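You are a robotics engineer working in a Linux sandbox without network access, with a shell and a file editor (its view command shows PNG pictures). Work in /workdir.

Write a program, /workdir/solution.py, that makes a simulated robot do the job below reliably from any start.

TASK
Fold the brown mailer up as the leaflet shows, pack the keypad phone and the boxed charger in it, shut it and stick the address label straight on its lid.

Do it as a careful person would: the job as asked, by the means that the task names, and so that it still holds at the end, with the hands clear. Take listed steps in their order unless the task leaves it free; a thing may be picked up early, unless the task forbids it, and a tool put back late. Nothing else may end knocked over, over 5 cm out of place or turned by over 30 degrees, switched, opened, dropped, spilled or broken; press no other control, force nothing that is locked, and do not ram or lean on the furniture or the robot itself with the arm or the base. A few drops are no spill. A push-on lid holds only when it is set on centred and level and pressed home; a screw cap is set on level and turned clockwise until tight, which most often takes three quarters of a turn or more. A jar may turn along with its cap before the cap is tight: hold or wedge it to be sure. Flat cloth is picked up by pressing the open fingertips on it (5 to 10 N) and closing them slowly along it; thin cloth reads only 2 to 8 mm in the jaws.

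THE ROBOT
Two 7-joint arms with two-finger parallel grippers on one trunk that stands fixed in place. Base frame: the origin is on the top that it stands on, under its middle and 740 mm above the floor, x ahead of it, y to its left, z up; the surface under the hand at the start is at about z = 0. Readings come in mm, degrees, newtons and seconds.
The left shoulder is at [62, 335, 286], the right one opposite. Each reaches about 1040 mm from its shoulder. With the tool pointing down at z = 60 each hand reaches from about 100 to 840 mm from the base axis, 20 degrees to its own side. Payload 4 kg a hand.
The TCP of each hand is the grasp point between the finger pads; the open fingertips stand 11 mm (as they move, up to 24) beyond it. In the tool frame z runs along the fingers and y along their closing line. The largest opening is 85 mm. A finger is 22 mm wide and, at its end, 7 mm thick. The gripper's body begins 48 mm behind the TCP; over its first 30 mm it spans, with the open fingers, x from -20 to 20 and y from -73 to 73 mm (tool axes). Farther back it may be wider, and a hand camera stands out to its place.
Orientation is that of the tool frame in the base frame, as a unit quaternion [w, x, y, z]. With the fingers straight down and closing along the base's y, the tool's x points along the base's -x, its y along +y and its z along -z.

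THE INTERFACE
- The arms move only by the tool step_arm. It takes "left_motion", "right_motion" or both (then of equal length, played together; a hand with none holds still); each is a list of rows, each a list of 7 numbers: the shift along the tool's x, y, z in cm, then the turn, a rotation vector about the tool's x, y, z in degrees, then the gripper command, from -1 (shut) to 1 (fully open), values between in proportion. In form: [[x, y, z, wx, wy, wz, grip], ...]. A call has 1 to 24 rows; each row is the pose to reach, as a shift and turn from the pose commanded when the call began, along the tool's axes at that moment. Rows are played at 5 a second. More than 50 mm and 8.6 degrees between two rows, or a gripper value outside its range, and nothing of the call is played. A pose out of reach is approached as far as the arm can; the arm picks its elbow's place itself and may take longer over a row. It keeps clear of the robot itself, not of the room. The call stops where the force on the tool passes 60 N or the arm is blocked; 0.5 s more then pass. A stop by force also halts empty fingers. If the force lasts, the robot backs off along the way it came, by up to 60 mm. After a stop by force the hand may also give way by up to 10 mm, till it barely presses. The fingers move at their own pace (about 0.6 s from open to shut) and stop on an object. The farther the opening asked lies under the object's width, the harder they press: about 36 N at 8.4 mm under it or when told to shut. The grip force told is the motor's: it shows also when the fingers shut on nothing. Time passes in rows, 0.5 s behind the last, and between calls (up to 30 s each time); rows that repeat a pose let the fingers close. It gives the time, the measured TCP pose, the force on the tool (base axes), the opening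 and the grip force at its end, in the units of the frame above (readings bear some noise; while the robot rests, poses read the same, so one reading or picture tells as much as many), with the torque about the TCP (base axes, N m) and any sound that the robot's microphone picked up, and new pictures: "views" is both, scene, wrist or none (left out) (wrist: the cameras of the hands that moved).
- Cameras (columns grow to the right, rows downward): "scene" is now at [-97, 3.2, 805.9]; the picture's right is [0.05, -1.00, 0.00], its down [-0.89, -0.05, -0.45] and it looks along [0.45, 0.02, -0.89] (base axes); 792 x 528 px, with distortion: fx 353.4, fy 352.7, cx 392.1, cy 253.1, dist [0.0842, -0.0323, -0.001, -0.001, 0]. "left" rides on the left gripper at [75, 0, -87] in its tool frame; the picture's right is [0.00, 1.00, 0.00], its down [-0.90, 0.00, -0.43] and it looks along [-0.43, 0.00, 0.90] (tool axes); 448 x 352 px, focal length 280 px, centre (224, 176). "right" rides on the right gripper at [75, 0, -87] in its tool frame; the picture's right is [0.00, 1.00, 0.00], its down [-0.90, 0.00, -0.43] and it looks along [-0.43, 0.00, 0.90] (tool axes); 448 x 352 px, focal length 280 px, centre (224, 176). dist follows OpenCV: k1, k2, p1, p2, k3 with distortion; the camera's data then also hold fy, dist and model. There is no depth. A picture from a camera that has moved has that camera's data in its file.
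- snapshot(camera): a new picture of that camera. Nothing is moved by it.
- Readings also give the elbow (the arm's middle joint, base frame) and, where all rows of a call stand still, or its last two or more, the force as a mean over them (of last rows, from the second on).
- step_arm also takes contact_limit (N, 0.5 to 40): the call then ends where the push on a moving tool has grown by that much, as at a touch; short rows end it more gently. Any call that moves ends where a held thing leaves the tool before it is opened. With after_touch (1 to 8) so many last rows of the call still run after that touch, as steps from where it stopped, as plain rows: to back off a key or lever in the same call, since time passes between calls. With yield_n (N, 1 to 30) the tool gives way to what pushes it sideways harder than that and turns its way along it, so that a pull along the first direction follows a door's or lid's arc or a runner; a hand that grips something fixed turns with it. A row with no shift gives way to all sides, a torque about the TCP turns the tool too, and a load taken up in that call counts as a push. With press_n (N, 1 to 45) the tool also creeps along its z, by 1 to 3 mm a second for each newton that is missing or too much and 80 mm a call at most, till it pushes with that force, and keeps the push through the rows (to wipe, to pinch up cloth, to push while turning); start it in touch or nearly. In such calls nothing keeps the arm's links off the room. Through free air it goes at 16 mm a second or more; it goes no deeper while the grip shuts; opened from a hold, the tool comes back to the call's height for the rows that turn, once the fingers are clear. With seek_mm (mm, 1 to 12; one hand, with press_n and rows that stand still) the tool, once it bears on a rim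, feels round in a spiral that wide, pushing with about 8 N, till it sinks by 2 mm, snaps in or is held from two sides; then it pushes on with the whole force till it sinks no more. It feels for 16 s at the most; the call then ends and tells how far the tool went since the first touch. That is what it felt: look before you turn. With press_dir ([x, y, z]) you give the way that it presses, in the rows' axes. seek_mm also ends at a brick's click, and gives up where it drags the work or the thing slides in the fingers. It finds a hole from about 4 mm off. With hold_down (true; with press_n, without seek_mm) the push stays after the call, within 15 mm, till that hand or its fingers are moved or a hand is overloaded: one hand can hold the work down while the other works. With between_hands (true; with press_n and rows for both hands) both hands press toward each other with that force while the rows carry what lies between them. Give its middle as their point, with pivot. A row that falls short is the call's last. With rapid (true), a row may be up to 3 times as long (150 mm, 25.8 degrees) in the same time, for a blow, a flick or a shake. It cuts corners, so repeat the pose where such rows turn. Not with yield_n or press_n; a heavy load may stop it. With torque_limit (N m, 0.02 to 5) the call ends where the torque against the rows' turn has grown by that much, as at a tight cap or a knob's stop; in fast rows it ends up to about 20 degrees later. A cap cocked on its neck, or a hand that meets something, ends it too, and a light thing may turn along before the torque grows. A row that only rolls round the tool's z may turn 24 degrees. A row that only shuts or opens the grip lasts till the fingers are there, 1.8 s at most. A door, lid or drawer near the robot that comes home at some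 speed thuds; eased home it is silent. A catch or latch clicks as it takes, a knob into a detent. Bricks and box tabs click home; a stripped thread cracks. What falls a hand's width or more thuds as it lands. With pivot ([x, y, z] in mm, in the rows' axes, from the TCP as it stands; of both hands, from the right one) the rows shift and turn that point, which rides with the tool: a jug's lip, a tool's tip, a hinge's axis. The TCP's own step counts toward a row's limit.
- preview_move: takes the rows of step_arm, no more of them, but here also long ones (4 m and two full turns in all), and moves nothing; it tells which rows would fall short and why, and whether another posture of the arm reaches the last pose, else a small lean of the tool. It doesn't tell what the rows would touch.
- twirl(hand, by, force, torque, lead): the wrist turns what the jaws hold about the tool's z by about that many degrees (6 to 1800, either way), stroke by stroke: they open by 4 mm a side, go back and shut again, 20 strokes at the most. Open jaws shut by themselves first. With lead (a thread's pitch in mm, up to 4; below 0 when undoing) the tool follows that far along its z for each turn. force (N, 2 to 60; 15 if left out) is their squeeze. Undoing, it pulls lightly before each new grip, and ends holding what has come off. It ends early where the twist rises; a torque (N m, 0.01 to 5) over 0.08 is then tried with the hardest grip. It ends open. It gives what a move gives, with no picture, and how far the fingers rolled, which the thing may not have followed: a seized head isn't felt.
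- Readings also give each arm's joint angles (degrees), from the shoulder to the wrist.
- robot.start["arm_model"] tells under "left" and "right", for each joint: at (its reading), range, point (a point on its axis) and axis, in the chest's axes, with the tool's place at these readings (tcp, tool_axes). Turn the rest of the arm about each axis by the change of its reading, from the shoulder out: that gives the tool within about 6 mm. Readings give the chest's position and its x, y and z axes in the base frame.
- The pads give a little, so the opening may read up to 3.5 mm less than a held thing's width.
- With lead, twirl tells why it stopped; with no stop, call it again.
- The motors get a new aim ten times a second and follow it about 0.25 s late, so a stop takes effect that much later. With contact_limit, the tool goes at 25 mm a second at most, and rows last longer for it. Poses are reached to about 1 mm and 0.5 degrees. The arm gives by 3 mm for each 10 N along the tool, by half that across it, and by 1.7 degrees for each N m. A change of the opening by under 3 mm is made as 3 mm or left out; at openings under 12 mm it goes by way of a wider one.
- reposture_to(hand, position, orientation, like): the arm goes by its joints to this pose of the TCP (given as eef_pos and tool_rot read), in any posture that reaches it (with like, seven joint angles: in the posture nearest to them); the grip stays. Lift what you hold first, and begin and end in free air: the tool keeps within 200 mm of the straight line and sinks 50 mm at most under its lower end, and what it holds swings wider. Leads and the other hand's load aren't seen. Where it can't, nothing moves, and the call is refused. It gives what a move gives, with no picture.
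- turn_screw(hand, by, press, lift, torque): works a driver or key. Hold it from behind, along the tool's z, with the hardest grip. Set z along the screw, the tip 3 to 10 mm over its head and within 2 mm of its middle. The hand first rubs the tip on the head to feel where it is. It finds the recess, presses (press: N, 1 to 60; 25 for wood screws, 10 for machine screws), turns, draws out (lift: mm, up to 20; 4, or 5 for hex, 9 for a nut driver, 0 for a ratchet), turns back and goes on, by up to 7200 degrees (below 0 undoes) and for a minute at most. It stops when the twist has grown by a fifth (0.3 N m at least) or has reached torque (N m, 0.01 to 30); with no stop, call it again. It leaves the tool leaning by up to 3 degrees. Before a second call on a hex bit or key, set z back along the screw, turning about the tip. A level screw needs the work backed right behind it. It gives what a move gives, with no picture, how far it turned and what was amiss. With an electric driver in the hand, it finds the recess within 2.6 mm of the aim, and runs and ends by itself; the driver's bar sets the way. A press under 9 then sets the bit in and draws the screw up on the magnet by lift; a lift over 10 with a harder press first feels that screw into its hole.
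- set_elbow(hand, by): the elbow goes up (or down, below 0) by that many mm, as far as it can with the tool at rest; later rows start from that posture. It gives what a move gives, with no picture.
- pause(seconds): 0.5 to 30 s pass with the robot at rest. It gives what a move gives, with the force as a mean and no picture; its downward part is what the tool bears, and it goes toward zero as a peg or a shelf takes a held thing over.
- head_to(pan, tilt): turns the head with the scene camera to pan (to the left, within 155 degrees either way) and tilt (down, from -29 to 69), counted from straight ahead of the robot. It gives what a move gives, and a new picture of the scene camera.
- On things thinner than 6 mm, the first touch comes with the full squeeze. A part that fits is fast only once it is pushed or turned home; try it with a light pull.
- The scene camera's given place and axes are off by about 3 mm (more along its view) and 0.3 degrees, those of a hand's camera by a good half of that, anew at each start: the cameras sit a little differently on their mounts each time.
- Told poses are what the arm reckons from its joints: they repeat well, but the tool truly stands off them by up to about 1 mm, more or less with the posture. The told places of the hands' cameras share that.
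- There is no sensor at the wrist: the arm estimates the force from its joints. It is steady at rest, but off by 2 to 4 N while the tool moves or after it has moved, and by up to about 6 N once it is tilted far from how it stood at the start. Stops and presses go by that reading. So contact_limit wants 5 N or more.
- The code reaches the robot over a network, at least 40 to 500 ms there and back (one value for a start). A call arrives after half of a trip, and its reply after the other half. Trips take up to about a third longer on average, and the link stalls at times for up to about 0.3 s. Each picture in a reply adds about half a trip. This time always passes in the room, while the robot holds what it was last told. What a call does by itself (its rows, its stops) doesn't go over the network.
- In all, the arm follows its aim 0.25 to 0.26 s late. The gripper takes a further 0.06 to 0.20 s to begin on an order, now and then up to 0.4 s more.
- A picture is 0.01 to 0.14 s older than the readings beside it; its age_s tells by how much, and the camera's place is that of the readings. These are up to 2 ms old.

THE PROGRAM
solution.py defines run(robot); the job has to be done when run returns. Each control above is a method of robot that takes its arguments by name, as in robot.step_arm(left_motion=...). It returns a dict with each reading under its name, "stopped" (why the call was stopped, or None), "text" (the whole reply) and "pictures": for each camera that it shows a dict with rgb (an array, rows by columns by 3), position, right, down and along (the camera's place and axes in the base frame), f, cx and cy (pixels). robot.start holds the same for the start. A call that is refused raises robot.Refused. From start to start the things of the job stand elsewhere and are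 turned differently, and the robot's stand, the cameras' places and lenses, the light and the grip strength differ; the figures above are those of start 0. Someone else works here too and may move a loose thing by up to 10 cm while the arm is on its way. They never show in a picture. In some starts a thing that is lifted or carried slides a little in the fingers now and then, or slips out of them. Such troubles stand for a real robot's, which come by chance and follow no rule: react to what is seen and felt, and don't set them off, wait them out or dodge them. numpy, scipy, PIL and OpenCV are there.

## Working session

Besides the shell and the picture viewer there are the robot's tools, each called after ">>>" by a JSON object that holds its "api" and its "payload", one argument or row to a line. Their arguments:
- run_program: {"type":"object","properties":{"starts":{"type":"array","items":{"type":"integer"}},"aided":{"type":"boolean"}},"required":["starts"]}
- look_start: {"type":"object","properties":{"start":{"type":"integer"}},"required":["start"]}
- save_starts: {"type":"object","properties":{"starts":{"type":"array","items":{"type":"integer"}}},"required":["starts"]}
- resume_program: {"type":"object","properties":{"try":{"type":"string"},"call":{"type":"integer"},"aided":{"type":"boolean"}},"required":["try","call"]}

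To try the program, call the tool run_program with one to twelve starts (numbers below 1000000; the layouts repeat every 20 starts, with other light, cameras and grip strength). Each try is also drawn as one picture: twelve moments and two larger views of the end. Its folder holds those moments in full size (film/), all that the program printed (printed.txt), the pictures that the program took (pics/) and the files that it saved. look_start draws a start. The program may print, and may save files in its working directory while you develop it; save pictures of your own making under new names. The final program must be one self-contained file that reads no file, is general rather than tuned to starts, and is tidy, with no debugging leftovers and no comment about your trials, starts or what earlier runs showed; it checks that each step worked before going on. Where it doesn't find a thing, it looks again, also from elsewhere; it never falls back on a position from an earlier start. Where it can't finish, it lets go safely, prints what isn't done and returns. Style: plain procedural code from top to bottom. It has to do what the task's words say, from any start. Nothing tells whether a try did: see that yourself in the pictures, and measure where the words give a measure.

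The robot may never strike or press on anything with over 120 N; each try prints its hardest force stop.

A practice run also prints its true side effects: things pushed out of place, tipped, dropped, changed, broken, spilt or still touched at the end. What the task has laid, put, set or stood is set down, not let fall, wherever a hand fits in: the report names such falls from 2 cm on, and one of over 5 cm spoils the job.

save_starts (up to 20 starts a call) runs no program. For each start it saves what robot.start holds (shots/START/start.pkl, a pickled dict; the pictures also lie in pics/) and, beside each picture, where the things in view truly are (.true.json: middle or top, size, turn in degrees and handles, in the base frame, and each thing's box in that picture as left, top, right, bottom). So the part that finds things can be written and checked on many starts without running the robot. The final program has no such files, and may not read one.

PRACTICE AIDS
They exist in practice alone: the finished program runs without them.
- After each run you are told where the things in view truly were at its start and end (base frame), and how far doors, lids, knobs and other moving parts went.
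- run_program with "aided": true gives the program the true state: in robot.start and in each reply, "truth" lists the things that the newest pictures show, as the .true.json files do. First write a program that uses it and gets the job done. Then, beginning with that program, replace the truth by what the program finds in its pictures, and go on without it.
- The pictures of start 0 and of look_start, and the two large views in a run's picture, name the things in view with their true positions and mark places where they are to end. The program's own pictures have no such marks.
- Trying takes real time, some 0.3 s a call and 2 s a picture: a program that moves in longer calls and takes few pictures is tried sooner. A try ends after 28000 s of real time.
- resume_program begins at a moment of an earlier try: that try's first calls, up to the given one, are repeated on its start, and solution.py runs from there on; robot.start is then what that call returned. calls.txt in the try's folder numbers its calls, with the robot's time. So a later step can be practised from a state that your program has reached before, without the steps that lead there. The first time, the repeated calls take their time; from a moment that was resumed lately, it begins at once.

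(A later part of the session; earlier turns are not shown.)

```bash
cd /workdir; cat dev/p3_see.py
```

```text
# -------------------------------------------------------------------- seeing

def robot_balls():
    """Balls (x, y, z, radius) that cover the robot as it stands, with its fingers as they are."""
    balls = [(-10, 0, z, 42) for z in range(0, 200, 40)]
    for hand, side in HANDS.items():
        (p, R), half = measured(hand), width(hand) / 2
        fingers = [(0, s * (half + out), reach(2 * half) - back, r) for s in (1, -1)
                   for out, back, r in ((3, 6, 14), (4, 20, 15), (8, 35, 17), (17, 50, 21), (24, 66, 24))]
        balls += [(*(p + R @ ball[:3]), ball[3]) for ball in np.r_[fingers, HAND_BALLS[4:] * [1, 1, 1, 1.15]]]
        joints = [SHOULDER * [1, side, 0], SHOULDER * [1, side, 1], vec(*state["reading"][hand + "_elbow"]), p - R[:, 2] * HAND]
        balls += [(*point, 64) for a, b in zip(joints, joints[1:]) for point in np.linspace(a, b, 9)]
    return np.array(balls)


def white_balance(picture):
    """The colour of grey things in a camera's pictures, as logarithms."""
    colours = np.log(picture["rgb"][picture["rgb"].max(2) > 70] + 4.0)
    colours, grey = colours - colours[:, 1:2], vec(-0.01, 0, -0.1)
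    for _ in range(3):
        grey = np.median(colours[np.linalg.norm(colours - grey, axis=1) < 0.16], axis=0)
    return grey


def view_of(camera, picture, mask_robot=True):
    """A picture without distortion, as maps of tints that are NaN where the robot hides the room."""
    f, centre, rgb = picture["f"], vec(picture["cx"], picture["cy"]) - 0.5, picture["rgb"].astype(np.float32)
    lens = [np.array([[f, 0, centre[0]], [0, fy, centre[1]], [0, 0, 1]]) for fy in (picture.get("fy", f), f)]
    rgb = cv2.GaussianBlur(cv2.undistort(rgb, lens[0], vec(*picture.get("dist", [0] * 5)), None, lens[1]), (0, 0), 0.7)
    axes = np.array([picture["right"], picture["down"], picture["along"]], float).T
    place = picture["position"] + axes @ state["mount"][camera]
    hidden = rgb.max(2) < 12
    if mask_robot:
        rays = np.dstack([*(np.mgrid[:rgb.shape[0], :rgb.shape[1]][::-1, ::2, ::2] - centre[:, None, None]),
                          np.full(hidden[::2, ::2].shape, f)]) @ axes.T
        balls = robot_balls() - [*place, 0]
        tangents = (balls[:, :3] ** 2).sum(1) - balls[:, 3] ** 2
        cones = balls[tangents > 0, :3] / np.sqrt(tangents[tangents > 0, None])
        hidden |= np.kron((rays @ cones.T).max(2) > np.linalg.norm(rays, axis=2), np.ones((2, 2), bool))
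    red, green, blue = np.moveaxis(np.log(rgb + 4) - state["grey"][camera], 2, 0)
    tints = {"brown": np.clip((red - blue - 0.26) / 0.24, -0.75, 0.25), "green": (green - red) / 0.4,
             "mat": np.clip((green - red) / 0.2 - 0.8, -0.4, 1.2) * (red - blue < 0.2), "white": blue / 0.3, "dark": -green / 0.5}
    return {"place": place, "axes": axes, "f": f, "centre": centre, "camera": camera,
            **{name: np.where(hidden, np.nan, tint).astype(np.float32) for name, tint in tints.items()}}


def look(*cameras):
    return [view_of(camera, call("snapshot", camera=camera)["pictures"][camera]) for camera in cameras]


def pixels(view, points):
    local = (points - view["place"]) @ view["axes"]
    return view["centre"] + view["f"] * local[..., :2] / np.where(local[..., 2:] > 15, local[..., 2:], np.nan)


def sample(image, at):
    """An image's values at a table of pixels; NaN outside it."""
    return cv2.remap(image, np.nan_to_num(at, nan=-9).astype(np.float32), None, cv2.INTER_LINEAR, borderValue=np.nan)


def silhouette(view, parts):
    """The mask that convex parts cover in a view, and their outlines as pairs of point numbers."""
    mask, edges = np.zeros(view["dark"].shape, np.float32), [np.zeros((0, 2), int)]
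    for k, part in enumerate(pixels(view, parts).astype(np.float32)):
        ahead = np.flatnonzero(~np.isnan(part[:, 0]))
        if len(ahead) > 2:
            ring = ahead[cv2.convexHull(part[ahead], returnPoints=False)[:, 0]]
            cv2.fillConvexPoly(mask, np.int32(part[ring] * 16), 1, shift=4)
            edges.append(k * len(part) + np.c_[ring, np.roll(ring, -1)])
    return mask, np.concatenate(edges)


def edge_gaps(view, tint, shapes, mm):
    """Along the outline of the first shape: how far out the edge of a tint lies (NaN where there is none within
    mm), and how far out the outline of each other shape lies. Both are in mm at the shape's distance."""
    mask, edges = silhouette(view, shapes[0])
    ends = pixels(view, shapes.reshape(len(shapes), -1, 3))[:, edges]
    along = ends[0, :, 1] - ends[0, :, 0]
    lengths = np.hypot(*along.T)
    stations = np.arange(2.5, lengths.sum(), 5)
    edge = np.searchsorted(lengths.cumsum(), stations)
    share = ((lengths.cumsum()[edge] - stations) / lengths[edge])[:, None]
    points, normals = ends[:, edge, 0] * share + ends[:, edge, 1] * (1 - share), along[edge, ::-1] * [1, -1] / lengths[edge, None]
    if not len(edge):
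        return np.zeros(0), np.zeros((0, len(shapes) - 1))

    def across(image, steps):
        return sample(image, points[0, :, None] + normals[:, None] * np.asarray(steps)[:, None])

    scale = view["f"] / np.linalg.norm(shapes[0][0].mean(0) - view["place"])
    steps = np.arange(-1 - round(max(3, mm * scale)), 2 + round(max(3, mm * scale)))
    drop = across(view[tint], steps - 1.5) - across(view[tint], steps + 1.5)
    shown = (across(mask, [1.8, 4]).sum(1) < 0.5) & ~np.isnan(across(view[tint], [-4, 0, 4]).sum(1))
    peaks = (drop[:, 1:-1] >= drop[:, :-2]) & (drop[:, 1:-1] > drop[:, 2:]) & (drop[:, 1:-1] > 0.3)
    best = np.where(peaks, np.minimum(drop[:, 1:-1], 0.9) * (1 - 0.6 * abs(steps[1:-1]) / steps[-1]), 0).argmax(1)
    a, b, c = (drop[np.arange(len(best)), best + i] for i in range(3))
    gaps = np.where(peaks.any(1), steps[best + 1] + 0.5 * (c - a) / np.maximum(2 * b - a - c, 1e-6), np.nan)
    return gaps[shown] / scale, ((points[1:] - points[0]) * normals).sum(2).T[shown] / scale


def fit(shape, guess, spread, views, tint, ranges=(12, 8, 4, 2.5, 2.5)):
    """Adjust a shape's values till its outline lies on the edges of a tint. Also tells, for each view, at how
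    many points the outline met an edge and at how many it did not."""
    values, prior = vec(*guess), np.diag(vec(*spread) ** -2)
    for mm in ranges:
        shapes = np.array([shape(values + nudge) for nudge in np.eye(len(values) + 1)[:, 1:] / 100])
        normal, pull, matches = prior.copy(), prior @ (guess - values), []
        for view in views:
            gaps, slopes = edge_gaps(view, tint, shapes, mm)
            found = ~np.isnan(gaps + slopes.sum(1))
            weights = (0.01 if view["camera"] == "scene" else 0.1) / (1 + (1.5 * gaps[found] / mm) ** 2) ** 2
            normal += 1e4 * slopes[found].T * weights @ slopes[found]
            pull += 1e2 * slopes[found].T * weights @ gaps[found]
            matches.append((found.sum(), (~found).sum()))
        values += np.linalg.solve(normal, pull)
    return values, np.array(matches)


def prism(corners, low, high):
    """Points round the foot and the top of a convex polygon; as many for every polygon."""
    ring = np.array([*corners, corners[0]], float)
    stations = np.sort(np.r_[:len(corners), np.linspace(0, len(corners), 26 - len(corners))[1:-1]])
    x, y = (np.interp(stations, range(len(ring)), ring[:, i]) for i in (0, 1))
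    return np.concatenate([np.c_[x, y, 0 * x + z] for z in (low, high)])


def oblong(x0, x1, y0, y1):
    return [(x0, y0), (x1, y0), (x1, y1), (x0, y1)]


def aim_camera(hand, picture):
    """Find how a hand's camera sits on its mount, from where it shows the dark faces of the open finger pads."""
    (p, R), half = measured(hand), width(hand) / 2
    face = vec((12.7, -38), (12.7, -4.6), (11.4, -1.8), (8.5, -0.6), (-6.1, -0.6), (-9, -1.8), (-10.3, -4.6), (-10.3, -38))
    pads = p + np.array([prism(face + [0, reach(2 * half)], y, y)[:, [0, 2, 1]] for y in (half, -half)]) @ R.T
    view = view_of(hand, picture, mask_robot=False)
    state["mount"][hand] = fit(lambda off: pads - view["axes"] @ off, (0, 0, 0), (1.5, 1.5, 2), [view], "dark", (5, 5, 3, 2))[0]


def panels():
    """The blank's panels, each with the panel that it hangs on, its crease (point, way out) and its outline."""
    table = {"base": (None, None, None, oblong(-98.2, 98.2, -54, 54)),
             "front wall": ("base", (0, -54), (0, -1), oblong(-94.8, 94.8, -54, -117)),
             "back wall": ("base", (0, 54), (0, 1), oblong(-94.8, 94.8, 54, 117)),
             "lid": ("back wall", (0, 117), (0, 1), oblong(-87.3, 87.3, 117, 221.4)),
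             "flap": ("lid", (0, 221.4), (0, 1), [(82.5, 221.4), (82.5, 262), (77, 273.5), (65, 279),
                                                 (-65, 279), (-77, 273.5), (-82.5, 262), (-82.5, 221.4)])}
    ear = vec((94.8, 57), (144, 57), (144, 98), (120, 113), (94.8, 115))
    wing = vec((87.3, 119), (97, 120), (117, 129), (130, 144), (141, 163), (141, 196), (87.3, 215))
    for side in (1, -1):
        for name, parent, outline in (("front ear", "front wall", ear * [1, -1]), ("back ear", "back wall", ear),
                                      ("wing", "lid", wing), ("outer", "base", oblong(98.2, 161.3, -55.5, 55.5)),
                                      ("top", ("outer", side), oblong(161.3, 168.2, -55.5, 55.5)),
                                      ("inner", ("top", side), oblong(168.2, 228.5, -51, 51))):
            outline = vec(*outline) * [side, 1]
            table[name, side] = (parent, outline[0], (side, 0), outline)
    return {name: (parent, hinge, out, prism(outline, 0, 3)) for name, (parent, hinge, out, outline) in table.items()}


PANELS = panels()


def mailer(spot, folds):
    """The panels' points with the mailer at a spot and its creases folded by these angles."""
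    frames = {"base": (yawed(spot[2]), vec(spot[0], spot[1], 0))}
    for name, (parent, hinge, out, _) in list(PANELS.items())[1:]:
        (R, p), hinge, bend = frames[parent], vec(*hinge, 1.5), turn([out[1], -out[0], 0], folds.get(name, 0))
        frames[name] = R @ bend, p + R @ (hinge - bend @ hinge)
    return np.array([PANELS[name][3] @ R.T + p for name, (R, p) in frames.items()])


def fit_mailer(spot, folds, views, spread=(5, 5, 2)):
    """The mailer's spot and the angles of its folded creases, from a guess at them."""
    values, matches = fit(lambda v: mailer(v[:3], dict(zip(folds, v[3:]))), (*spot, *folds.values()),
                          (*spread, *[5] * len(folds)), views, "brown")
    return tuple(values[:3]), dict(zip(folds, values[3:])), matches


def grid(centre, extent, step):
    xs, ys = np.meshgrid(*(centre[i] + np.arange(-extent[i], extent[i] + 1.0, step) for i in (0, 1)))
    return np.c_[xs.ravel(), ys.ravel(), 0 * xs.ravel()]


def search(marks, views, origins, step, yaws):
    """The score, above 0 where it shows, and the spot of the best match for a pattern of marks.

    A mark is a tint with a row of points that have it and, mostly, a row of neighbours that have it less."""
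    def best(origins, yaw):
        score = 0
        for view, (tint, *rows) in product(views, marks):
            values = [sample(view[tint], pixels(view, origins[:, None] + row @ yawed(yaw).T)) for row in rows]
            score += np.nan_to_num(np.clip(values[0] - values[1] - 0.5, -1, 0.5) if rows[1:] else values[0]).mean(1)
        return score.max() / len(marks), (*origins[score.argmax(), :2], yaw)

    leads = sorted(best(origins, yaw) for yaw in yaws)[-10:]
    return max(best(grid(spot, (step, step), step / 3), spot[2] + yaws.step * share)
               for _, spot in leads for share in (-0.4, -0.2, 0, 0.2, 0.4))


def rim(tint, x0, x1, y0, y1, z, gap, sides=range(4)):
    """The mark for the sides of an oblong that has a tint."""
    rows = [vec(*oblong(x0 + g, x1 - g, y0 + g, y1 - g)) for g in (gap, -gap)]
    return (tint, *(np.array([(*(row[i] + (row[(i + 1) % 4] - row[i]) * t), z) for i in sides for t in (0.2, 0.4, 0.6, 0.8)])
                    for row in rows))


PHONE = [(56, 16), (49, 23.5), (-49, 23.5), (-56, 16), (-56, -16), (-49, -23.5), (49, -23.5), (56, -16)]
THINGS = {"mat": ("green", prism(oblong(-220, 220, -234, 234), 0, 0), 18, range(0, 180, 4)),
          "label": ("white", prism(oblong(-55, 55, -46, 46), 75, 75), 6, range(0, 360, 8)),
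          "phone": ("dark", prism(PHONE, 3, 16), 8, range(0, 180, 10)),
          "charger": ("white", prism(oblong(-37, 37, -22, 10.5), 24, 24), 6, range(0, 360, 10))}
MARKS = {"mat": [rim("green", -220, 220, -234, 234, 0, 18), ("mat", grid((0, 0), (207, 216), 46))],
         "label": [rim("white", -55, 55, -46, 46, 75, 5), rim("dark", -60, 60, 46, 96, 75, 9)],
         "phone": [rim("dark", -58, 58, -26, 26, 12, 10)],
         "charger": [rim("white", -37, 37, -22, 10.5, 24, 6), rim("green", -37, 37, 10.5, 22, 24, 5.5, [0])]}


def find(name, views, centre, extent, solids=()):
    """The spot of a thing within an extent round a centre and outside some solids, or None."""
    tint, points, step, yaws = THINGS[name]
    origins = grid(centre, extent, step)
    score, spot = search(MARKS[name], views, origins[distance(origins, solids) > 0], step, yaws)
    spot, matches = fit(lambda v: placed(v, points)[None], spot, (20, 20, 20), views, tint, (6, 4, 3, 2.5))
    print('find', name, round(score, 2), spot, matches.tolist())
    return score, tuple(spot)


def search_mailer(folds, views, centre, extent, yaws):
    parts = [part for name, part in zip(PANELS, mailer((0, 0, 0), folds)) if name[0] != "top"]
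    points = np.concatenate([0.35 * part.mean(0) + 0.65 * part[:24:4] for part in parts])
    return search([("brown", points)], views, grid(centre, extent, 12), 12, yaws)
```

```bash
cd /workdir; cat dev/p4_fold.py
```

```text
# ------------------------------------------------------------------- folding

FRONT, BACK = -90, 90
WALL_REST = 80
ENDS = {"front wall": (-54, -1, 63), "flap": (221.4, 1, 57.6)}
SIDE_WALL = [(168, -56), (200, -52), (231, -49), (231, 0), (231, 49), (200, 52), (168, 56), (144, 58)]
FLAT = SIDE_WALL + [(144, 98), (141, 163), (141, 196), (87, 215), (45, 224), (0, 224)]
RIMS = {"front wall": FLAT + [(0, -58), (70, -58), (144, -58), (80, 270), (45, 279), (0, 279)],
        "flap": FLAT + [(0, -117), (60, -117), (120, -113), (144, -98)],
        "blank": FLAT + [(0, -117), (60, -117), (120, -113), (144, -98), (80, 270), (45, 279), (0, 279)]}
RIMS = {name: np.array([(side * u, v, 0) for side in (1, -1) for u, v in half], float) for name, half in RIMS.items()}
RIMS["lid up"] = np.array([(side * u, v, z) for side in (1, -1) for u, v, z in
                           [(u, v, 0) for u, v in SIDE_WALL + [(0, -58), (70, -58), (144, -58)]]
                           + [(0, 120, 45), (70, 120, 45), (141, 100, 32), (141, 170, 80), (80, 195, 98), (0, 195, 98)]], float)


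def box(pose):
    """A pose in the mailer's frame, in the base frame."""
    return on(state["box"], pose)


def corner_drop(R):
    """How far the lowest corner of the shut fingertips lies under their middle."""
    return half_extent(UP, R)


def half_extent(direction, R):
    return 11 * abs(direction @ R[:, 0]) + 6 * abs(direction @ R[:, 1])


def hold_pose(u, v, R, gap=0):
    return tips([u, v, 3 + gap + corner_drop(R)], R)


def hold(hand, u, v, R, newtons=35):
    """Press the card down on the table with the shut fingertips."""
    touch = box(hold_pose(u, v, R))
    give = touch[1] @ np.diag([0.25, 0.25, 0.43]) @ touch[1].T @ -UP
    move({hand: [touch, shifted(touch, give * newtons)]}, mm=12)
    missing = newtons - force(hand)[2]
    if abs(missing) > 8:
        move({hand: [shifted(aim(hand), give * np.clip(missing, -15, 25))]}, mm=6)
    rep(hand, 'hold')
    if force(hand)[2] < newtons / 2:
        raise Trouble("the holding hand found no support")


def let_go(hand):
    move({hand: [shifted(aim(hand), UP * 26)]}, mm=13)


def pusher(hinge, out, angle, length, overlap, R, opening=0, y=0):
    """The pose in which a fingertip bears on the outside of a panel that stands at this angle."""
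    c, s = cos_sin(angle)
    along, normal, finger = out * c + UP * s, out * s - UP * c, -R[:, 2]
    edge = hinge + along * length + normal * 1.5
    if finger @ normal < 0:
        across = unit(out - finger * (out @ finger))
        point = edge - finger * overlap + across * half_extent(across, R)
    else:
        point = edge - along * overlap + normal * half_extent(normal, R)
    point[2] = max(point[2], 1.5 + corner_drop(R))
    return tips(point, R, opening, y)


def on_edge(hinge, out, angle, radius, R):
    """The pose in which the fingertips' inner corner is on an arc round a crease."""
    c, s = cos_sin(angle)
    return tips(hinge * [1, 1, 0] + out * (half_extent(out, R) + radius * c) + UP * (radius * s - 2 + corner_drop(R)), R)


def peel(hand, hinge, out, length, R, arc):
    """Lift a flat panel by the friction on its edge, along an arc of (angle, squeeze), till a crease takes a set."""
    def at(angle, squeeze):
        return box(on_edge(hinge, out, angle, length - squeeze, R))

    move({hand: [shifted(at(0, -9), UP * 4), at(0, -9)]}, mm=25)
    move({hand: [at(0, -1), at(*arc[0]), at(*arc[0])]}, mm=12)
    rep(hand, 'preload')
    move({hand: [at(*step) for step in arc[1:]]}, mm=7)
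    rep(hand, 'peeled'); snap(hand)
    move({hand: [at(arc[-1][0], -20)]}, mm=15)
    snap(hand, 'free')


def scoop(hand, hinge, out, length, R, last, overlap=12, dwell=6):
    """Get under a panel that is off the table, push it over to an angle and let the crease set."""
    clear = hinge + out * (length + 24)
    high = raised(tips(clear, R), (yawed(-state["box"][2]) @ aim(hand)[0])[2])
    angles = [a for a in range(10, last - 5, 15)] + [last]
    way = [high, tips(clear + UP * (2 + corner_drop(R)), R)] + [pusher(hinge, out, a, length, overlap, R) for a in angles]
    move({hand: [box(pose) for pose in way]})
    rep(hand, 'over'); snap(hand)
    pause(dwell)
    move({hand: [box(pusher(hinge, out, a, length, overlap, R)) for a in np.linspace(last, last / 2, 5)[1:]]})
    snap(hand, 'free')


def plan_end(name):
    """Choose hands, places and leans for raising an end panel wherever the blank lies."""
    v, way, length = ENDS[name]
    out, solids, options = vec(0, way, 0), furniture() + loose_solids(), []
    for u in (-62, -28, 28, 62):
        hinge = vec(u, v, 1.5)
        holds = [(u, v - 78 * way, tool(camera, 32 * cos_sin(toward)[0], -32 * way * cos_sin(toward)[1]))
                 for toward in (20, 55, 90, 125, 160) for camera in range(0, 360, 30)]
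        holding = stacked([box(hold_pose(*h)) for h in holds], 0)
        for worker, camera, lean in product(HANDS, (FRONT, BACK, 0, 180), (0, 20)):
            upright, leaning = tool(camera), tool(camera, 0, lean * way)
            work = [on_edge(hinge, out, 0, length + 12, upright), on_edge(hinge, out, 50, length - 10, upright)]
            work += [pusher(hinge, out, angle, length, 12, leaning) for angle in (0, 141)]
            room = clearance({worker: stacked(map(box, work), 1), OTHER[worker]: holding}, solids).min(0)
            rolls = abs(wrap(camera + state["box"][2])) + np.degrees(np.arccos(holding[1][0, :, 0, 0]))
            score = np.minimum(room, 25) - rolls / 20
            options.append((score.max(), name, worker, hinge, upright, leaning, holds[score.argmax()], room[score.argmax()]))
    best = max(options, key=lambda option: option[0])
    print('plan', *best[1:4], 'cam', best[4][:2, 0], 'lean', round(-best[5][1, 2], 1), 'hold cam', best[6][2][:2, 0], 'up', -best[6][2][:2, 2], 'room', round(best[7]), 'score', round(best[0]))
    return best[:7]


def raise_end(plan):
    _, name, worker, hinge, upright, leaning, holding = plan
    holder, out, length = OTHER[worker], vec(0, ENDS[name][1], 0), ENDS[name][2]
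    travel({holder: box(hold_pose(*holding, gap=15)),
            worker: box(shifted(on_edge(hinge, out, 0, length + 15, upright), UP * 25))})
    snap(worker); snap(holder); truebox()
    hold(holder, *holding)
    peel(worker, hinge, out, length, upright, [(angle, 9) for angle in range(0, 51, 5)])
    scoop(worker, hinge, out, length, leaning, 141)
    let_go(holder)


def end_grip(name, opening, z=28):
    v, way, _ = ENDS[name]
    return tips([0, v + way * min(5, opening), z], tool(0), opening)


def pinch(hand, approach, shut):
    """Come down astride a wall and shut the fingers on it."""
    move({hand: [approach, opened(shut, approach[2])]}, mm=30)
    move({hand: [shut]})
    rep(hand, 'pinch')
    if not 1 < width(hand) < 16:
        raise Trouble("the fingers did not close on the card")


def raise_lid():
    """Lift the lid by its tuck flap till the back wall's crease sets, then push it up from below."""
    def lifted(angle):
        c, s = cos_sin(angle)
        R = tool(0, 0, -angle / 2.5)
        return box(tips(hinge + vec(0, c, s) * 167.4 - R[:, 2] * 26.5, R))

    hinge, out, holding = vec(0, 54, 1.5), vec(0, 1, 0), (0, 0, tool(0, 0, -10))
    travel({"right": box(hold_pose(*holding, gap=15)), "left": box(end_grip("flap", 40, 80))})
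    hold("right", *holding, 25)
    pinch("left", box(end_grip("flap", 40)), lifted(0))
    move({"left": [lifted(angle) for angle in (10, 20, 30, 40)]})
    snap('left', 'lifted')
    move({"left": [lifted(angle) for angle in (40, 40, 40, 30, 18)]})
    move({"left": [opened(lifted(18), 36), shifted(opened(lifted(18), 36), UP * 50)]})
    snap('left', 'free')
    move({"left": [box(tips([0, 262, 115], tool(0, 0, 25)))]})
    scoop("left", hinge, out, 169, tool(0, 0, 25), 70, overlap=14, dwell=3)
    let_go("right")


def spots_grid(yaw):
    xs, ys = np.meshgrid(np.arange(170, 560, 15.0), np.arange(-330, 331, 15.0))
    return np.c_[xs.ravel(), ys.ravel(), 0 * xs.ravel()], yawed(yaw)


def room_at(origins, turning, outline, stances, solids):
    """The least room for the card and for the hands' stances, at each of many origins."""
    gaps = [distance(origins[:, None] + outline @ turning.T, solids).min(1)]
    for stance in stances:
        gaps.append(clearance({hand: (origins + turning @ pose[0], turning @ pose[1]) for hand, pose in stance.items()}, solids))
    return np.min(gaps, axis=0)


def choose_spot(yaw, swerves, outline, stances):
    """The spot near a yaw at which the card and the hands' stances have the most room."""
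    options = []
    for swerve in swerves:
        origins, turning = spots_grid(yaw + swerve)
        room = room_at(origins, turning, outline, stances, furniture())
        loose = room_at(origins, turning, outline, stances, loose_solids())
        score = np.minimum(room, 35) + 0.15 * np.clip(loose, -20, 25) - abs(swerve) / 6 - np.hypot(origins[:, 0] - 400, origins[:, 1]) / 40
        options.append((score.max(), (*origins[score.argmax(), :2], yaw + swerve), room[score.argmax()], loose[score.argmax()]))
    best = max(options, key=lambda option: option[0])
    print('spot', np.array(best[1]), 'room', round(best[2]), 'loose', round(best[3]))
    return best[1]


def plan_slide(start, goal, outline, handle):
    """The hand and the row of spots through which the mailer slides best from one spot to another."""
    options = []
    for hand, low in (("left", -215), ("right", -125)):
        first = (start[2] - low) % 360 + low
        steps = int(abs(goal[2] - first) // 15) + 2
        yaws = np.r_[[first] * 2, np.linspace(first, goal[2], steps), [goal[2]] * 2]
        origins = spots_grid(0)[0]
        hops = ((origins[:, None] - origins) ** 2).sum(-1) / 40
        cost, links = ((origins[:, :2] - start[:2]) ** 2).sum(1) / 40, []
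        for yaw in yaws:
            stances = [{hand: end_grip(handle, 0)}]
            hard, soft = (room_at(origins, yawed(yaw), outline, stances, s) for s in (furniture(), loose_solids()))
            cost = cost + np.maximum(0, 25 - hard) ** 2 * 4 + np.clip(20 - soft, 0, 30) ** 2 / 4
            links.append((cost + hops).argmin(1))
            reached, cost = cost, (cost + hops).min(1)
        reached = reached + ((origins[:, :2] - goal[:2]) ** 2).sum(1) / 40
        index = [reached.argmin()]
        for link in links[-2::-1]:
            index.insert(0, link[index[0]])
        options.append((reached.min(), hand, [(*origins[i, :2], yaw) for i, yaw in zip(index, yaws)] + [goal]))
    best = min(options, key=lambda option: option[0])
    print('slide', best[1], 'cost', round(best[0]), 'hard', round(min(distance(placed(s, outline), furniture()).min() for s in best[2])),
          'soft', round(min(distance(placed(s, outline), loose_solids()).min() for s in best[2])))
    return best[1:]


def slide(goal, outline, handle):
    """Take the mailer by its front wall and slide it to a spot."""
    hand, spots = plan_slide(state["box"], goal, outline, handle)
    busy = [on(spot, end_grip(handle, 0)) for spot in [state["box"]] + spots]
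    travel({OTHER[hand]: aside(OTHER[hand], busy + [aim(hand), rest_pose(hand)])}, z=120)
    travel({hand: box(end_grip(handle, 40, 80))})
    pinch(hand, box(end_grip(handle, 40)), box(end_grip(handle, 0)))
    for i in range(0, len(spots), 4):
        move({hand: [on(spot, end_grip(handle, 0, 29)) for spot in spots[i:i + 4]]}, mm=30, degrees=4)
    state["box"] = goal
    move({hand: [opened(aim(hand), 36)]})
    move({hand: [box(end_grip(handle, 36, 100))]})
    snap(hand)


def lid_stances():
    out, flap, wall = vec(0, 1, 0), vec(0, 221.4, 1.5), vec(0, 54, 1.5)
    return [{"left": on_edge(flap, out, 0, 75, tool(0))}, {"right": on_edge(-wall, -out, 0, 80, tool(0))},
            {"left": on_edge(wall, out, 0, 195, tool(0, 0, 25))}, {"right": hold_pose(0, 5, tool(0, 0, -8))}]


def side_stances():
    return [{hand: tips([255 * s, 0, 0], tool(FRONT)), OTHER[hand]: hold_pose(-45 * s, -15, tool(FRONT, -25 * s, -10))}
            for hand, s in HANDS.items()] + [
            {hand: tips([130 * s, v, 30], tool(FRONT, 10 * s, lean))} for hand, s in HANDS.items() for v, lean in ((-75, 0), (70, -30))] + [
            {hand: tips([130 * s, 70, 125], tool(FRONT, 45 * s, -20))} for hand, s in HANDS.items()]


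def hand_at(side):
    return "left" if side > 0 else "right"


def fold_back_wall():
    """Push lid and back wall over from behind, so that they spring back to upright."""
    side = 1 if state["box"][1] > 0 else -1
    holder, worker = hand_at(side), hand_at(-side)
    holding, R = (185 * side, 15, tool(FRONT, 25 * side)), tool(FRONT, -12 * side)
    hinge, out = vec(-25 * side, 54, 1.5), vec(0, 1, 0)
    travel({holder: box(hold_pose(*holding, gap=15)), worker: box(pusher(hinge, out, 25, 185, 22, R))}, z=240)
    snap(worker); truebox()
    hold(holder, *holding, 30)
    way = [pusher(hinge, out, a, 168, 22, R) for a in (35, 50, 65, 80, 95, 110, 125, 135)]
    way += [pusher(hinge, out, 134, 168, 116, R)]
    move({worker: [box(pose) for pose in way + [shifted(way[-1], vec(0, -3, -12))]]}, mm=25)
    rep(worker, 'over'); snap(worker); snap(holder)
    pause(10)
    way = [pusher(hinge, out, 134, 168, 116, R)] + [pusher(hinge, out, a, 168, 22, R) for a in (130, 110, 95, 82, 70)]
    move({worker: [box(pose) for pose in way + [tips([hinge[0], 130, 215], R)]]}, mm=35)
    snap(worker, 'free')
    let_go(holder)


def swung(pose, point, axis, degrees):
    """A pose turned about an axis through a point."""
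    T = turn(axis, degrees)
    return point + T @ (pose[0] - point), T @ pose[1], pose[2]


def front_grip(side, opening=0, z=28):
    """The grip on the front wall that leaves room for work on one side."""
    return tips([-32 * side, -54 - min(5, opening), z], tool(90 + 90 * side, -20 * side), opening)


def ear_pusher(side, end, angle, R):
    """The pose in which the fingertips bear on an ear (end: -1 front, 1 back) folded in by an angle."""
    c, s = cos_sin(WALL_REST if end > 0 else 90)
    upward, inward, outward = vec(0, end * c, s), vec(0, -end * s, c), vec(side, 0, 0)
    c, s = cos_sin(angle)
    along, normal = outward * c + inward * s, outward * s - inward * c
    return tips(vec(94.8 * side, 54 * end, 1.5) + upward * (11 + corner_drop(R)) + along * 34
                + normal * (1.5 + half_extent(normal, R)), R)


def fold_ear(side, end):
    hand = hand_at(side)
    R = tool(FRONT, 48 * side, -8) if end > 0 else tool(FRONT, 12 * side, 0)
    start = shifted(ear_pusher(side, end, 0, R), vec(0, 14 * end, 0))
    outside = shifted(start, vec(45 * side, 0, 5))
    beside = shifted(outside, vec(0, -75 * end, 15))
    fly({hand: [box(beside)]})
    way = [outside, start] + [ear_pusher(side, end, a, R) for a in range(0, 161, 20)]
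    move({hand: [box(pose) for pose in way]}, mm=25)
    rep(hand, 'ear'); snap(hand)
    pause(4)
    move({hand: [box(ear_pusher(side, end, a, R)) for a in (135, 110, 85)] + [box(beside)]}, mm=25)
    snap(hand, 'free')


def roller(side, rise, bend, lean, opening=0):
    """The pose in which the inner finger bears on an inner wall, bent by an angle against the risen outer wall."""
    out, R = vec(side, 0, 0), tool(FRONT, lean * side, -8)
    hinge = vec(98.2 * side, -4, 1.5) + (out * cos_sin(rise)[0] + UP * cos_sin(rise)[1]) * 63.1
    return pusher(hinge, out, rise + bend, 67, 18, R, opening, y=opening / 2 * np.sign(R[:, 1] @ -out))


def astride(side, inner, outer, z):
    """The pose with the pads at these distances from the mailer's middle, either side of a side wall."""
    return tips([(inner + outer) / 2 * side, -4, z], tool(FRONT, 0, -8), outer - inner)


def raise_side(side):
    """Lift the mailer a little, put a finger under a side wall and push that up till its creases set."""
    hand, holder, hinge = hand_at(side), hand_at(-side), vec(-32 * side, -54, 1.5)
    under = tips([223 * side, -4, 7], tool(FRONT, 35 * side))
    relaxed = swung(front_grip(side), hinge, [1, 0, 0], 16)
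    lifted = shifted(swung(relaxed, hinge, [0, 1, 0], -3 * side), UP * 24)
    fly({hand: [box(shifted(under, vec(35 * side, 0, 25))), box(shifted(under, vec(35 * side, 0, 0)))]})
    move({holder: [box(pose) for pose in (front_grip(side), relaxed, lifted)]}, mm=10, degrees=5)
    rep(holder, 'lifted'); snap(hand)
    move({hand: [box(under)]}, mm=15)
    move({holder: [box(pose) for pose in (relaxed, front_grip(side), front_grip(side, z=20))]}, mm=10, degrees=5)
    rep(holder, 'down'); snap(hand)
    move({hand: [box(roller(side, *step)) for step in ((4, 20, 35), (14, 26, 35), (28, 32, 35), (42, 38, 30), (58, 42, 22))]}, mm=20)
    rep(hand, 'rise58'); snap(hand)
    pause(2)
    move({hand: [box(pose) for pose in (roller(side, 40, 30, 22), tips([250 * side, 0, 100], tool(FRONT, 22 * side)))]}, mm=30)
    snap(hand, 'free')


def nudge_back_wall(side):
    """Push the lid's wing from behind, so that the back wall stands as upright as its crease lets it."""
    hand, R = hand_at(side), tool(FRONT, 20 * side)
    fly({hand: [box(tips([u * side, v, 128], R)) for u, v in ((215, 60), (200, 140), (112, 140))]})
    move({hand: [box(tips([112 * side, v, 128], R)) for v in (56, 56, 110)]}, mm=18)
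    fly({hand: [box(tips([u * side, v, 128], R)) for u, v in ((200, 125), (215, 60))]})
    snap(hand, 'nudged')


def roll_side(side):
    """Raise an outer wall over the ears and roll its inner wall down against it."""
    hand, gap = hand_at(side), 62
    fly({hand: [box(tips([250 * side, 0, z], tool(FRONT, 25 * side))) for z in (110, 35)]})
    steps = (20, 15, 25), (32, 25, 25), (46, 35, 25), (60, 40, 20), (72, 42, 14, 20), (84, 44, 7, 40), (93, 48, 0, gap)
    move({hand: [box(roller(side, *step)) for step in steps]}, mm=25)
    move({hand: [box(roller(side, 93, bend, 0, gap)) for bend in (66, 82)]}, mm=10)
    for steps in (((53, 113, 59), (54, 104, 49), (60, 102, 38), (69, 101, 29), (77, 100, 24)), ((82, 101, 28),) * 2, ((94.7, 94.7, 31),)):
        move({hand: [box(astride(side, *step)) for step in steps]}, mm=6, may_stop=True)
        rep(hand, 'shut'); snap(hand)
    move({hand: [box(astride(side, 82, 108, 29))]})
    move({hand: [box(astride(side, 82, 108, 78)), box(astride(side, 95, 95, 78))]}, may_stop=True)


def seat_tabs(side):
    """Press on a rolled wall's top, so that its tabs click into their slots."""
    hand = hand_at(side)
    move({hand: [box(astride(side, 95, 95, z)) for z in (78, 70)]})
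    move({hand: [box(astride(side, 95, 95, 52))]}, mm=5)
    rep(hand, 'seated')
    move({hand: [box(astride(side, 95, 95, 85))]}, mm=16)
    snap(hand)


def wing_pusher(side, u, ahead, opening):
    """The pose in which the front finger's pad is so far ahead of the upright lid, at the height of its wings."""
    c, s = cos_sin(WALL_REST + 3)
    R = turn([1, 0, 0], WALL_REST + 3 - 90) @ tool(90 - 90 * side, 55 * side)
    return tips(vec(u * side, 54, 1.5) + vec(0, c, s) * 112 + vec(0, -s, c) * (ahead - opening / 2), R, opening)


def fold_wing(side):
    """Sweep a lid wing forward and in, and squeeze it against the lid till its crease sets."""
    hand = hand_at(side)
    travel({hand: box(wing_pusher(side, 175, -25, 0))}, z=150)
    steps = (124, -25, 0), (124, 0, 0), (122, 22, 25), (114, 38, 55), (100, 42, 72), (82, 40, 72), (68, 34, 64), (56, 24, 44)
    move({hand: [box(wing_pusher(side, *step)) for step in steps]}, mm=12)
    rep(hand, 'swept'); snap(hand)
    move({hand: [box(wing_pusher(side, 55, 11.5, 13))]}, mm=3, may_stop=True)
    rep(hand, 'squeezed'); snap(hand)
    pause(4)
    move({hand: [box(wing_pusher(side, *step)) for step in ((58, 26, 46), (80, 34, 56), (175, 34, 56))]}, mm=25, may_stop=True)
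    snap(hand, 'free')


def bend_lid_back(side):
    """Push the lid back by the edge of its flap, out of the way of the packing."""
    hand, R = hand_at(side), tool(90 - 90 * side, 15 * side)
    fly({hand: [box(tips([u * side, -5, z], R)) for u, z in ((170, 200), (40, 200), (40, 160))]})
    move({hand: [box(tips([40 * side, v, 166], R)) for v in (20, 105)]}, mm=15)
    rep(hand, 'lid back'); snap(hand)
    pause(4)
    move({hand: [box(tips([40 * side, 30, z], R)) for z in (166, 220)]}, mm=25)
    snap(hand, 'free')


def release_front(side):
    holder = hand_at(-side)
    move({holder: [box(front_grip(side))]})
    move({holder: [opened(aim(holder), 30)]})
    move({holder: [shifted(aim(holder), -aim(holder)[1][:, 2] * 70)]}, may_stop=True)


def fold_side(side):
    hand, holder = hand_at(side), hand_at(-side)
    travel({holder: box(front_grip(side, 40, 85)), hand: box(tips([180 * side, 0, 60], tool(FRONT)))}, z=230)
    pinch(holder, box(front_grip(side, 40)), box(front_grip(side)))
    move({holder: [box(front_grip(side, z=19))]}, mm=5)
    rep(holder, 'hold'); snap(hand); truebox()
    fold_ear(side, -1)
    fold_ear(side, 1)
    print('CALL', state['n'])
    raise_side(side); truebox()
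    if side < 0:
        nudge_back_wall(side)
    print('CALL', state['n'])
    roll_side(side); truebox()
    seat_tabs(side)
    print('CALL', state['n'])
    fold_wing(side)
    if side > 0:
        bend_lid_back(side)
    release_front(side)
```

```bash
cd /workdir; cat dev/p5_pack.py dev/p6_label.py dev/dbg.py dev/e25.py
```

```text
# ------------------------------------------------------- packing and shutting

def grip_on(name, flip, opening):
    """A grip in a thing's own frame: the phone across its width near one end, the charger across its length."""
    pose = tips([-30, 0, 8], tool(0), opening) if name == "phone" else tips([0, 0, 10], tool(90), opening)
    return on((0, 0, flip), pose)


def pick(name):
    span = {"phone": 47, "charger": 74}[name]
    others = furniture() + [block(state[n], SIZES[n]) for n in SIZES if n != name and n in state]
    flip = max((0, 180), key=lambda f: min(20, clearance({"left": on(state[name], grip_on(name, f, span))}, others))
               + 10 * on(state[name], grip_on(name, f, span))[1][:2, 0].sum())
    wide = on(state[name], grip_on(name, flip, min(85, span + 30)))
    travel({"left": raised(wide, 70)}, z=230)
    move({"left": [wide]}, mm=25)
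    move({"left": [opened(on(state[name], grip_on(name, flip, span)), span - 7)]})
    rep("left", 'gripped')
    move({"left": [raised(aim("left"), 130)]}, mm=30)
    del state[name]


def pack_phone():
    pick("phone")
    down = swung(shifted(grip_on("phone", 0, 47), vec(0, 1, 3.5)), vec(56, 0, 3), [0, 1, 0], 8)
    over = raised(opened(down, aim("left")[2]), 130)
    swing("left", (aim("left")[0], box(over)[1], 0))
    funnel = [shifted(over, vec(0, v, z)) for v, z in ((-38, -10), (-22, -32), (0, -48))]
    move({"left": [box(pose) for pose in [shifted(over, vec(170, -38, 0))] + funnel]})
    snap('left', 'over')
    move({"left": [box(opened(down, over[2]))]}, mm=8, contact_limit=8, may_stop=True)
    rep("left", 'down'); snap('left')
    move({"left": [opened(aim("left"), 52)]})
    rep("left", 'open')
    move({"left": [box(opened(pose, 52)) for pose in funnel[::-1]]}, mm=20)
    snap('left', 'up'); print(TR['keypad phone'])
    swing("left", box(tips([0, -37, 110], tool(FRONT))))
    move({"left": [box(tips([0, -37, z], tool(FRONT, 0, 11))) for z in (75, 9)]}, mm=15)
    rep("left", 'behind')
    move({"left": [box(tips([0, -3.5, 9], tool(FRONT)))]}, mm=6)
    rep("left", 'pushed')
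    move({"left": [box(tips([0, -15, z], tool(FRONT))) for z in (12, 110)]}, mm=25)
    snap('left', 'up'); print(TR['keypad phone']); truebox()
    move({"left": [box(tips([170, -35, 110], tool(FRONT)))]})


def pack_charger():
    pick("charger")
    down = shifted(grip_on("charger", 180, 74), vec(0, -20.5, 3.5))
    over = raised(opened(down, aim("left")[2]), 130)
    swing("left", (aim("left")[0], box(over)[1], 0))
    move({"left": [box(shifted(over, vec(170, -15, 0))), box(over)]})
    snap('left', 'over')
    move({"left": [box(raised(opened(down, over[2]), 60))]}, mm=20)
    move({"left": [box(opened(down, over[2]))]}, mm=8, contact_limit=8, may_stop=True)
    rep("left", 'down'); snap('left')
    move({"left": [opened(aim("left"), 82)]})
    move({"left": [raised(aim("left"), 130)]}, mm=20)
    snap('left', 'up'); print(TR['boxed charger'], TR['keypad phone']); truebox()


def closer(lid, flap, lean, behind=35, opening=None):
    """The pose with one fingertip on the lid, so far behind its front edge, and the other on the tuck flap.

    lid is the lid's angle from upright and flap the tuck flap's angle against it."""
    (c, s), (cf, sf), R = cos_sin(lid), cos_sin(lid + flap), tool(180, 0, -lean)
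    corner = vec(-15, 54, 64.6) + vec(0, -s, c) * 104.4
    on_lid = corner - vec(0, -s, c) * behind + vec(0, c, s) * 1.5
    forward = R[:, 1] * -np.sign(R[1, 1])
    if opening is None:
        opening = ((corner - on_lid) @ vec(0, cf, sf) + 1.5) / (forward @ vec(0, cf, sf))
    return tips(on_lid + forward * opening / 2, R, opening)


def shut():
    R = tool(FRONT, 35)
    rim = tips([99.7, -5, 66], R)
    start = shifted(closer(-28, 82, -22, 22, 85), vec(0, 12, 0))
    travel({"left": box(shifted(rim, vec(12, 0, 20))), "right": box(shifted(start, vec(0, 20, 70)))}, z=250)
    move({"left": [box(rim), box(shifted(rim, vec(-3, 0, -12)))]}, mm=6)
    rep("left", 'holding'); snap("right")
    way = [start] + [closer(lid, 82, lean, behind, 85) for lid, lean, behind in ((-15, -22, 25), (0, -22, 30), (15, -24, 37), (30, -27, 44), (43, -32, 50))]
    move({"right": [box(pose) for pose in way + [closer(43, 82, -32, 50, 65)]]}, mm=15)
    rep("right", 'lid43'); snap("right"); snap("left")
    for flap, lean in ((82, -17), (100, -12), (117, -8)):
        move({"right": [box(closer(43, flap, lean, 50))]}, mm=10, degrees=4, may_stop=True)
        rep("right", 'flap'); snap("left")
    for lid, lean in ((56, 5), (68, 16), (77, 24)):
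        move({"right": [box(closer(lid, 117, lean, 50))]}, mm=5, may_stop=True)
        rep("right", 'enter'); snap("left")
    for lid, lean, behind, opening in ((79, 12, 50, 60), (81, 0, 48, 64), (86, -10, 40, 55), (92, -10, 25, 40)):
        move({"right": [box(closer(lid, 90, lean, behind, opening))]}, mm=6, may_stop=True)
        rep("right", 'tucked'); snap("left")
    move({"right": [shifted(aim("right"), -UP * 8)]}, mm=3, may_stop=True)
    rep("right", 'pressed'); snap("right"); snap("left")
    pause(3)
    move({"right": [raised(aim("right"), 190)]}, mm=20, may_stop=True)
    snap("right", 'free')
    move({"left": [box(shifted(rim, vec(30, 0, 40)))]}, mm=20)
    pause(3); snap("right", 'free'); snap("left"); snap('scene')


# ----------------------------------------------------------------- the label

FEEDER_TOP, LID_TOP = 75, 65


def corner_grip(style, lean, height, rise=0, back=0, deeper=0, opening=0):
    """A pose, in the label's frame, for the pinch on a corner of its free edge.

    The corner is bent up so that the hand leans by lean; the rest of the label rises by rise from its far edge.
    The under finger stands back from the corner by back, and deeper along it."""
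    corner, camera, skew = style
    R = turn([1, 0, 0], lean) @ turn([0, 1, 0], skew * corner) @ tool(camera)
    (c, s), (cr, sr), slant = cos_sin(lean), cos_sin(rise), cos_sin(skew)[1]
    bend = vec(corner * (40 - 10 * slant), 46 - 61.3 * cr, height + 61.3 * sr)
    return tips(bend + vec(0, -s, c) * (8 + 11 * slant - deeper) + vec(0, c, s) * (opening / 2 - back), R, opening)


def scoop_corner(style, lean):
    """The way down in front of the label's free edge and up under its corner."""
    deeper = max(0, 20 - 30.7 * cos_sin(lean)[1])
    steps = (40, -35, 56), (40, deeper, 56), (26, deeper, 44), (16, deeper / 4, 28), (6, 0, 13), (0, 0, 0)
    return [on(state["label"], corner_grip(style, lean, FEEDER_TOP, 0, *step)) for step in steps]


def label_picks():
    """The hands, styles and leans in which the label can be taken from its feeder, with the room that each leaves."""
    solids, picks = furniture(), []
    del solids[3]
    for hand, *style in product(HANDS, (-1, 1), (0, 180), (0, 15, 30, 45, 60, 75)):
        def room(lean):
            way = scoop_corner(style, lean)
            return min(clearance({hand: stacked(way + [raised(way[0], 200)], 0)}, solids).min(), 40) - abs(lean - 35) / 5

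        lean = max((25, 35, 45, 55), key=room)
        picks.append((room(lean) - style[2] / 10, hand, style, lean))
    return sorted(picks, reverse=True)[:8]


def label_lays(origins, yaw, picks):
    """Every way of taking and laying the label, with its score for a mailer at each of many origins."""
    lays = []
    for (score, hand, style, lean), flip, laying in product(picks, (0, 180), (20, 32, 45)):
        pose = on((0, 0, flip), corner_grip(style, laying, LID_TOP))
        room = room_at(origins, yawed(yaw), vec([0, 0, 0]), [{hand: pose}, {hand: raised(pose, 200)}], furniture())
        lays.append((np.minimum(score, room) + (score + np.minimum(room, 40) + laying / 2) / 10, hand, style, lean, flip, laying))
    return lays


def peel_label(hand, style, lean):
    way = scoop_corner(style, lean)
    travel({OTHER[hand]: aside(OTHER[hand], way + [raised(way[0], 200), aim(hand), rest_pose(hand)])}, z=200)
    fly({hand: [opened(raised(aim(hand), 200), way[0][2])]})
    cross(hand, raised(way[0], 200))
    move({hand: way[:1]})
    move({hand: way[1:-1]}, mm=6)
    move({hand: way[-1:]}, may_stop=True); lab('shut'); brief(hand, 'shut')
    slack, far_edge = force(hand), placed(state["label"], [-55 * style[0], 0, FEEDER_TOP])
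    axis = yawed(state["label"][2]) @ vec(0, -style[0], 0)
    for angle in (1.5, 3, 4.5, 6, 9):
        move({hand: [swung(way[-1], far_edge, axis, angle)]}, mm=3, may_stop=True); print('  peel', angle, force(hand) - slack, width(hand))
    lab('peeled')
    move({hand: [shifted(way[-1], UP * 45), raised(way[-1], 200)]}, mm=25, may_stop=True)


import time,pickle,gzip
np.set_printoptions(precision=1,suppress=True,linewidth=200)
LOG=open('log.txt','w'); T0=time.time(); TR={}
def print(*a):
    LOG.write(' '.join(' '.join(str(x) for x in a).split())+'\n'); LOG.flush()
_call=call
def call(control,**k):
    r=_call(control,**k); state['n']=state.get('n',0)+1; note(r)
    if control=='snapshot' and state.get('keep'): pickle.dump({k:v for k,v in r.items() if k!='text'}|{'reading':{k:v for k,v in state['reading'].items() if k not in ('pictures','text')},'mount':state['mount'],'grey':state['grey'],'folds':state.get('folds'),'box':state.get('box')},gzip.open(f"look{state['n']:03d}.pkl",'wb',1))
    extra=[l for l in r.get('text','').split('\n') if l and not l.startswith(('time','left_','right_','chest','head','left joints','right joints','stops so far','hardest'))]
    if extra and control!='snapshot': print(f"#{state['n']} {control}",extra)
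    if control=='reposture_to': print(f"#{state['n']} swing",k['hand'],'t',r['time'])
    return r
def note(r):
    for e in r.get('truth') or []: TR[e['name'].replace('brown mailer ','')]=e
def angles(r):
    t=r.get('truth') or []
    ab=lambda n:''.join(w[0] for w in n.split()[2:]).upper() if len(n.split())>3 else n.split()[2]
    s=' '.join(f"{ab(e['name'])}={e['now']:.0f}" for e in sorted(t,key=lambda e:e['name']) if 'now' in e and abs(e['now'])>1.4)
    for e in t:
        if e['name']=='brown mailer': s+=f" | {e['centre']} {e['yaw']} t{e['tilt']}"
    return s
def snap(cam,tag=''):
    r=call('snapshot',camera=cam); print(f"#{state['n']} snap",cam,tag,angles(r)); return r
def rep(h,tag=''):
    p,R=measured(h); p=p+R[:,2]*reach(width(h)); b=state['box']; B=yawed(b[2]); r=state['reading']
    print(f"#{state['n']} {tag} {h} tip",B.T@(p-[b[0],b[1],0]),'F',B.T@force(h),'w',width(h),'q',np.array(r[h+'_joint angles']).round().astype(int),'t',r['time'])
def tspot(n): e=TR[n]; return (*e['centre'][:2],e['yaw'])
def truebox():
    state['box']=tspot('brown mailer')
def loose_solids():
    return [block(state[n],SIZES[n]) for n in SIZES if n in state]
SIZES={'phone':(112,47,16),'charger':(74,44,24)}
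def begin(robot,n=0):
    state.update(robot=robot,reading=robot.start,aim={},n=n); note(robot.start)
    for h in HANDS: w=width(h); state['aim'][h]=(*measured(h),0. if w<4 else min(w,85.))
    state.update(grey={c:vec(-.01,0,-.1) for c in ('scene','left','right')},mount={c:np.zeros(3) for c in ('scene','left','right')})
    for k,n in (('box','brown mailer'),('phone','keypad phone'),('charger','boxed charger'),('label','address label')):
        if n in TR: state[k]=tspot(n)
def lab(tag,cam='scene'):
    call('snapshot',camera=cam); e=TR['address label']; b=state['box']; B=yawed(b[2]); print('   label',tag,B.T@(vec(*e['centre'])-[b[0],b[1],0]),wrap(e['yaw']-b[2]),e['tilt'],e['foot_top_z'])
def brief(h,tag):
    p,R=measured(h); p=p+R[:,2]*reach(width(h)); b=state['box']; B=yawed(b[2])
    print(tag,B.T@(p-[b[0],b[1],0]),'F',B.T@(force(h)-state.get('F0',0)),'w',width(h))
MATS=[(324,0,-45),(436,84,0),(420,36,0),(384,-28,0),(428,28,0),(428,224,0),(432,-168,0),(400,68,-45),(440,24,0),(432,-68,0),(432,24,0),(432,-68,0),(440,-76,0),(428,-72,0),(428,-76,0),(440,24,0),(436,24,0),(432,-172,0),(428,-76,0),(440,124,0)]
LABS=[(132,-198,-117),(433,-237,-90),(438,-312,-63),(252,-378,-67),(351,-319,-78),(240,-131,-54),(191,-515,-89),(158,-158,-157),(288,-317,-65),(436,-305,-102),(202,-310,-57),(432,-353,-67),(435,-404,-99),(395,-414,-92),(422,-349,-77),(249,-249,-86),(179,-230,-118),(352,-510,-68),(240,-404,-70),(203,-204,-124)]
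def run(robot):
    begin(robot)
    for h in HANDS: swing(h,rest_pose(h))
    snap('scene'); snap('right')
    L=state['label']=tspot('address label'); k=np.argmin([np.hypot(L[0]-l[0],L[1]-l[1]) for l in LABS]); state['mat']=MATS[k]
    picks=label_picks(); opts=[]
    for yaw in (70,90,110,125):
        origins=spots_grid(0)[0]; origins=origins[np.hypot(origins[:,0]-400,origins[:,1])<130]
        for sc,*rest in label_lays(origins,yaw,picks):
            sc=sc-abs(yaw-90)/6; opts.append((sc.max(),(*origins[sc.argmax(),:2],yaw),*rest))
    best=max(opts,key=lambda o:o[0]); print('plan',k,np.round(best[0]),np.array(best[1]),best[2:])
    _,spot,h,style,lean,flip,laying=best; state['box']=L
    peel_label(h,style,lean); lab('hang')
    T=state['box']=(*spot[:2],spot[2]+flip)
    P=lambda rise,**k: on(T,corner_grip(style,laying,3.5,rise,**k))
    travel({OTHER[h]:aside(OTHER[h],[P(0),raised(P(0),200),aim(h)])},z=200)
    cross(h,raised(P(90-laying),200)); move({h:[shifted(P(90-laying),UP*12)]},may_stop=True); lab('over'); print('CALL',state['n'])
    for a in (90-laying,30,10,0):
        move({h:[P(x) for x in np.linspace(state.get('a',a),a,3)]},mm=6,may_stop=True); state['a']=a; lab(str(a))
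    brief(h,'laid'); snap(h); print('CALL',state['n'])
    move({h:[opened(aim(h),14)]},may_stop=True); lab('open')
    for k in range(2):
        move({h:[shifted(aim(h),yawed(T[2])@vec(0,-20,10))]},mm=5,may_stop=True); lab('away')
    snap(h)
```

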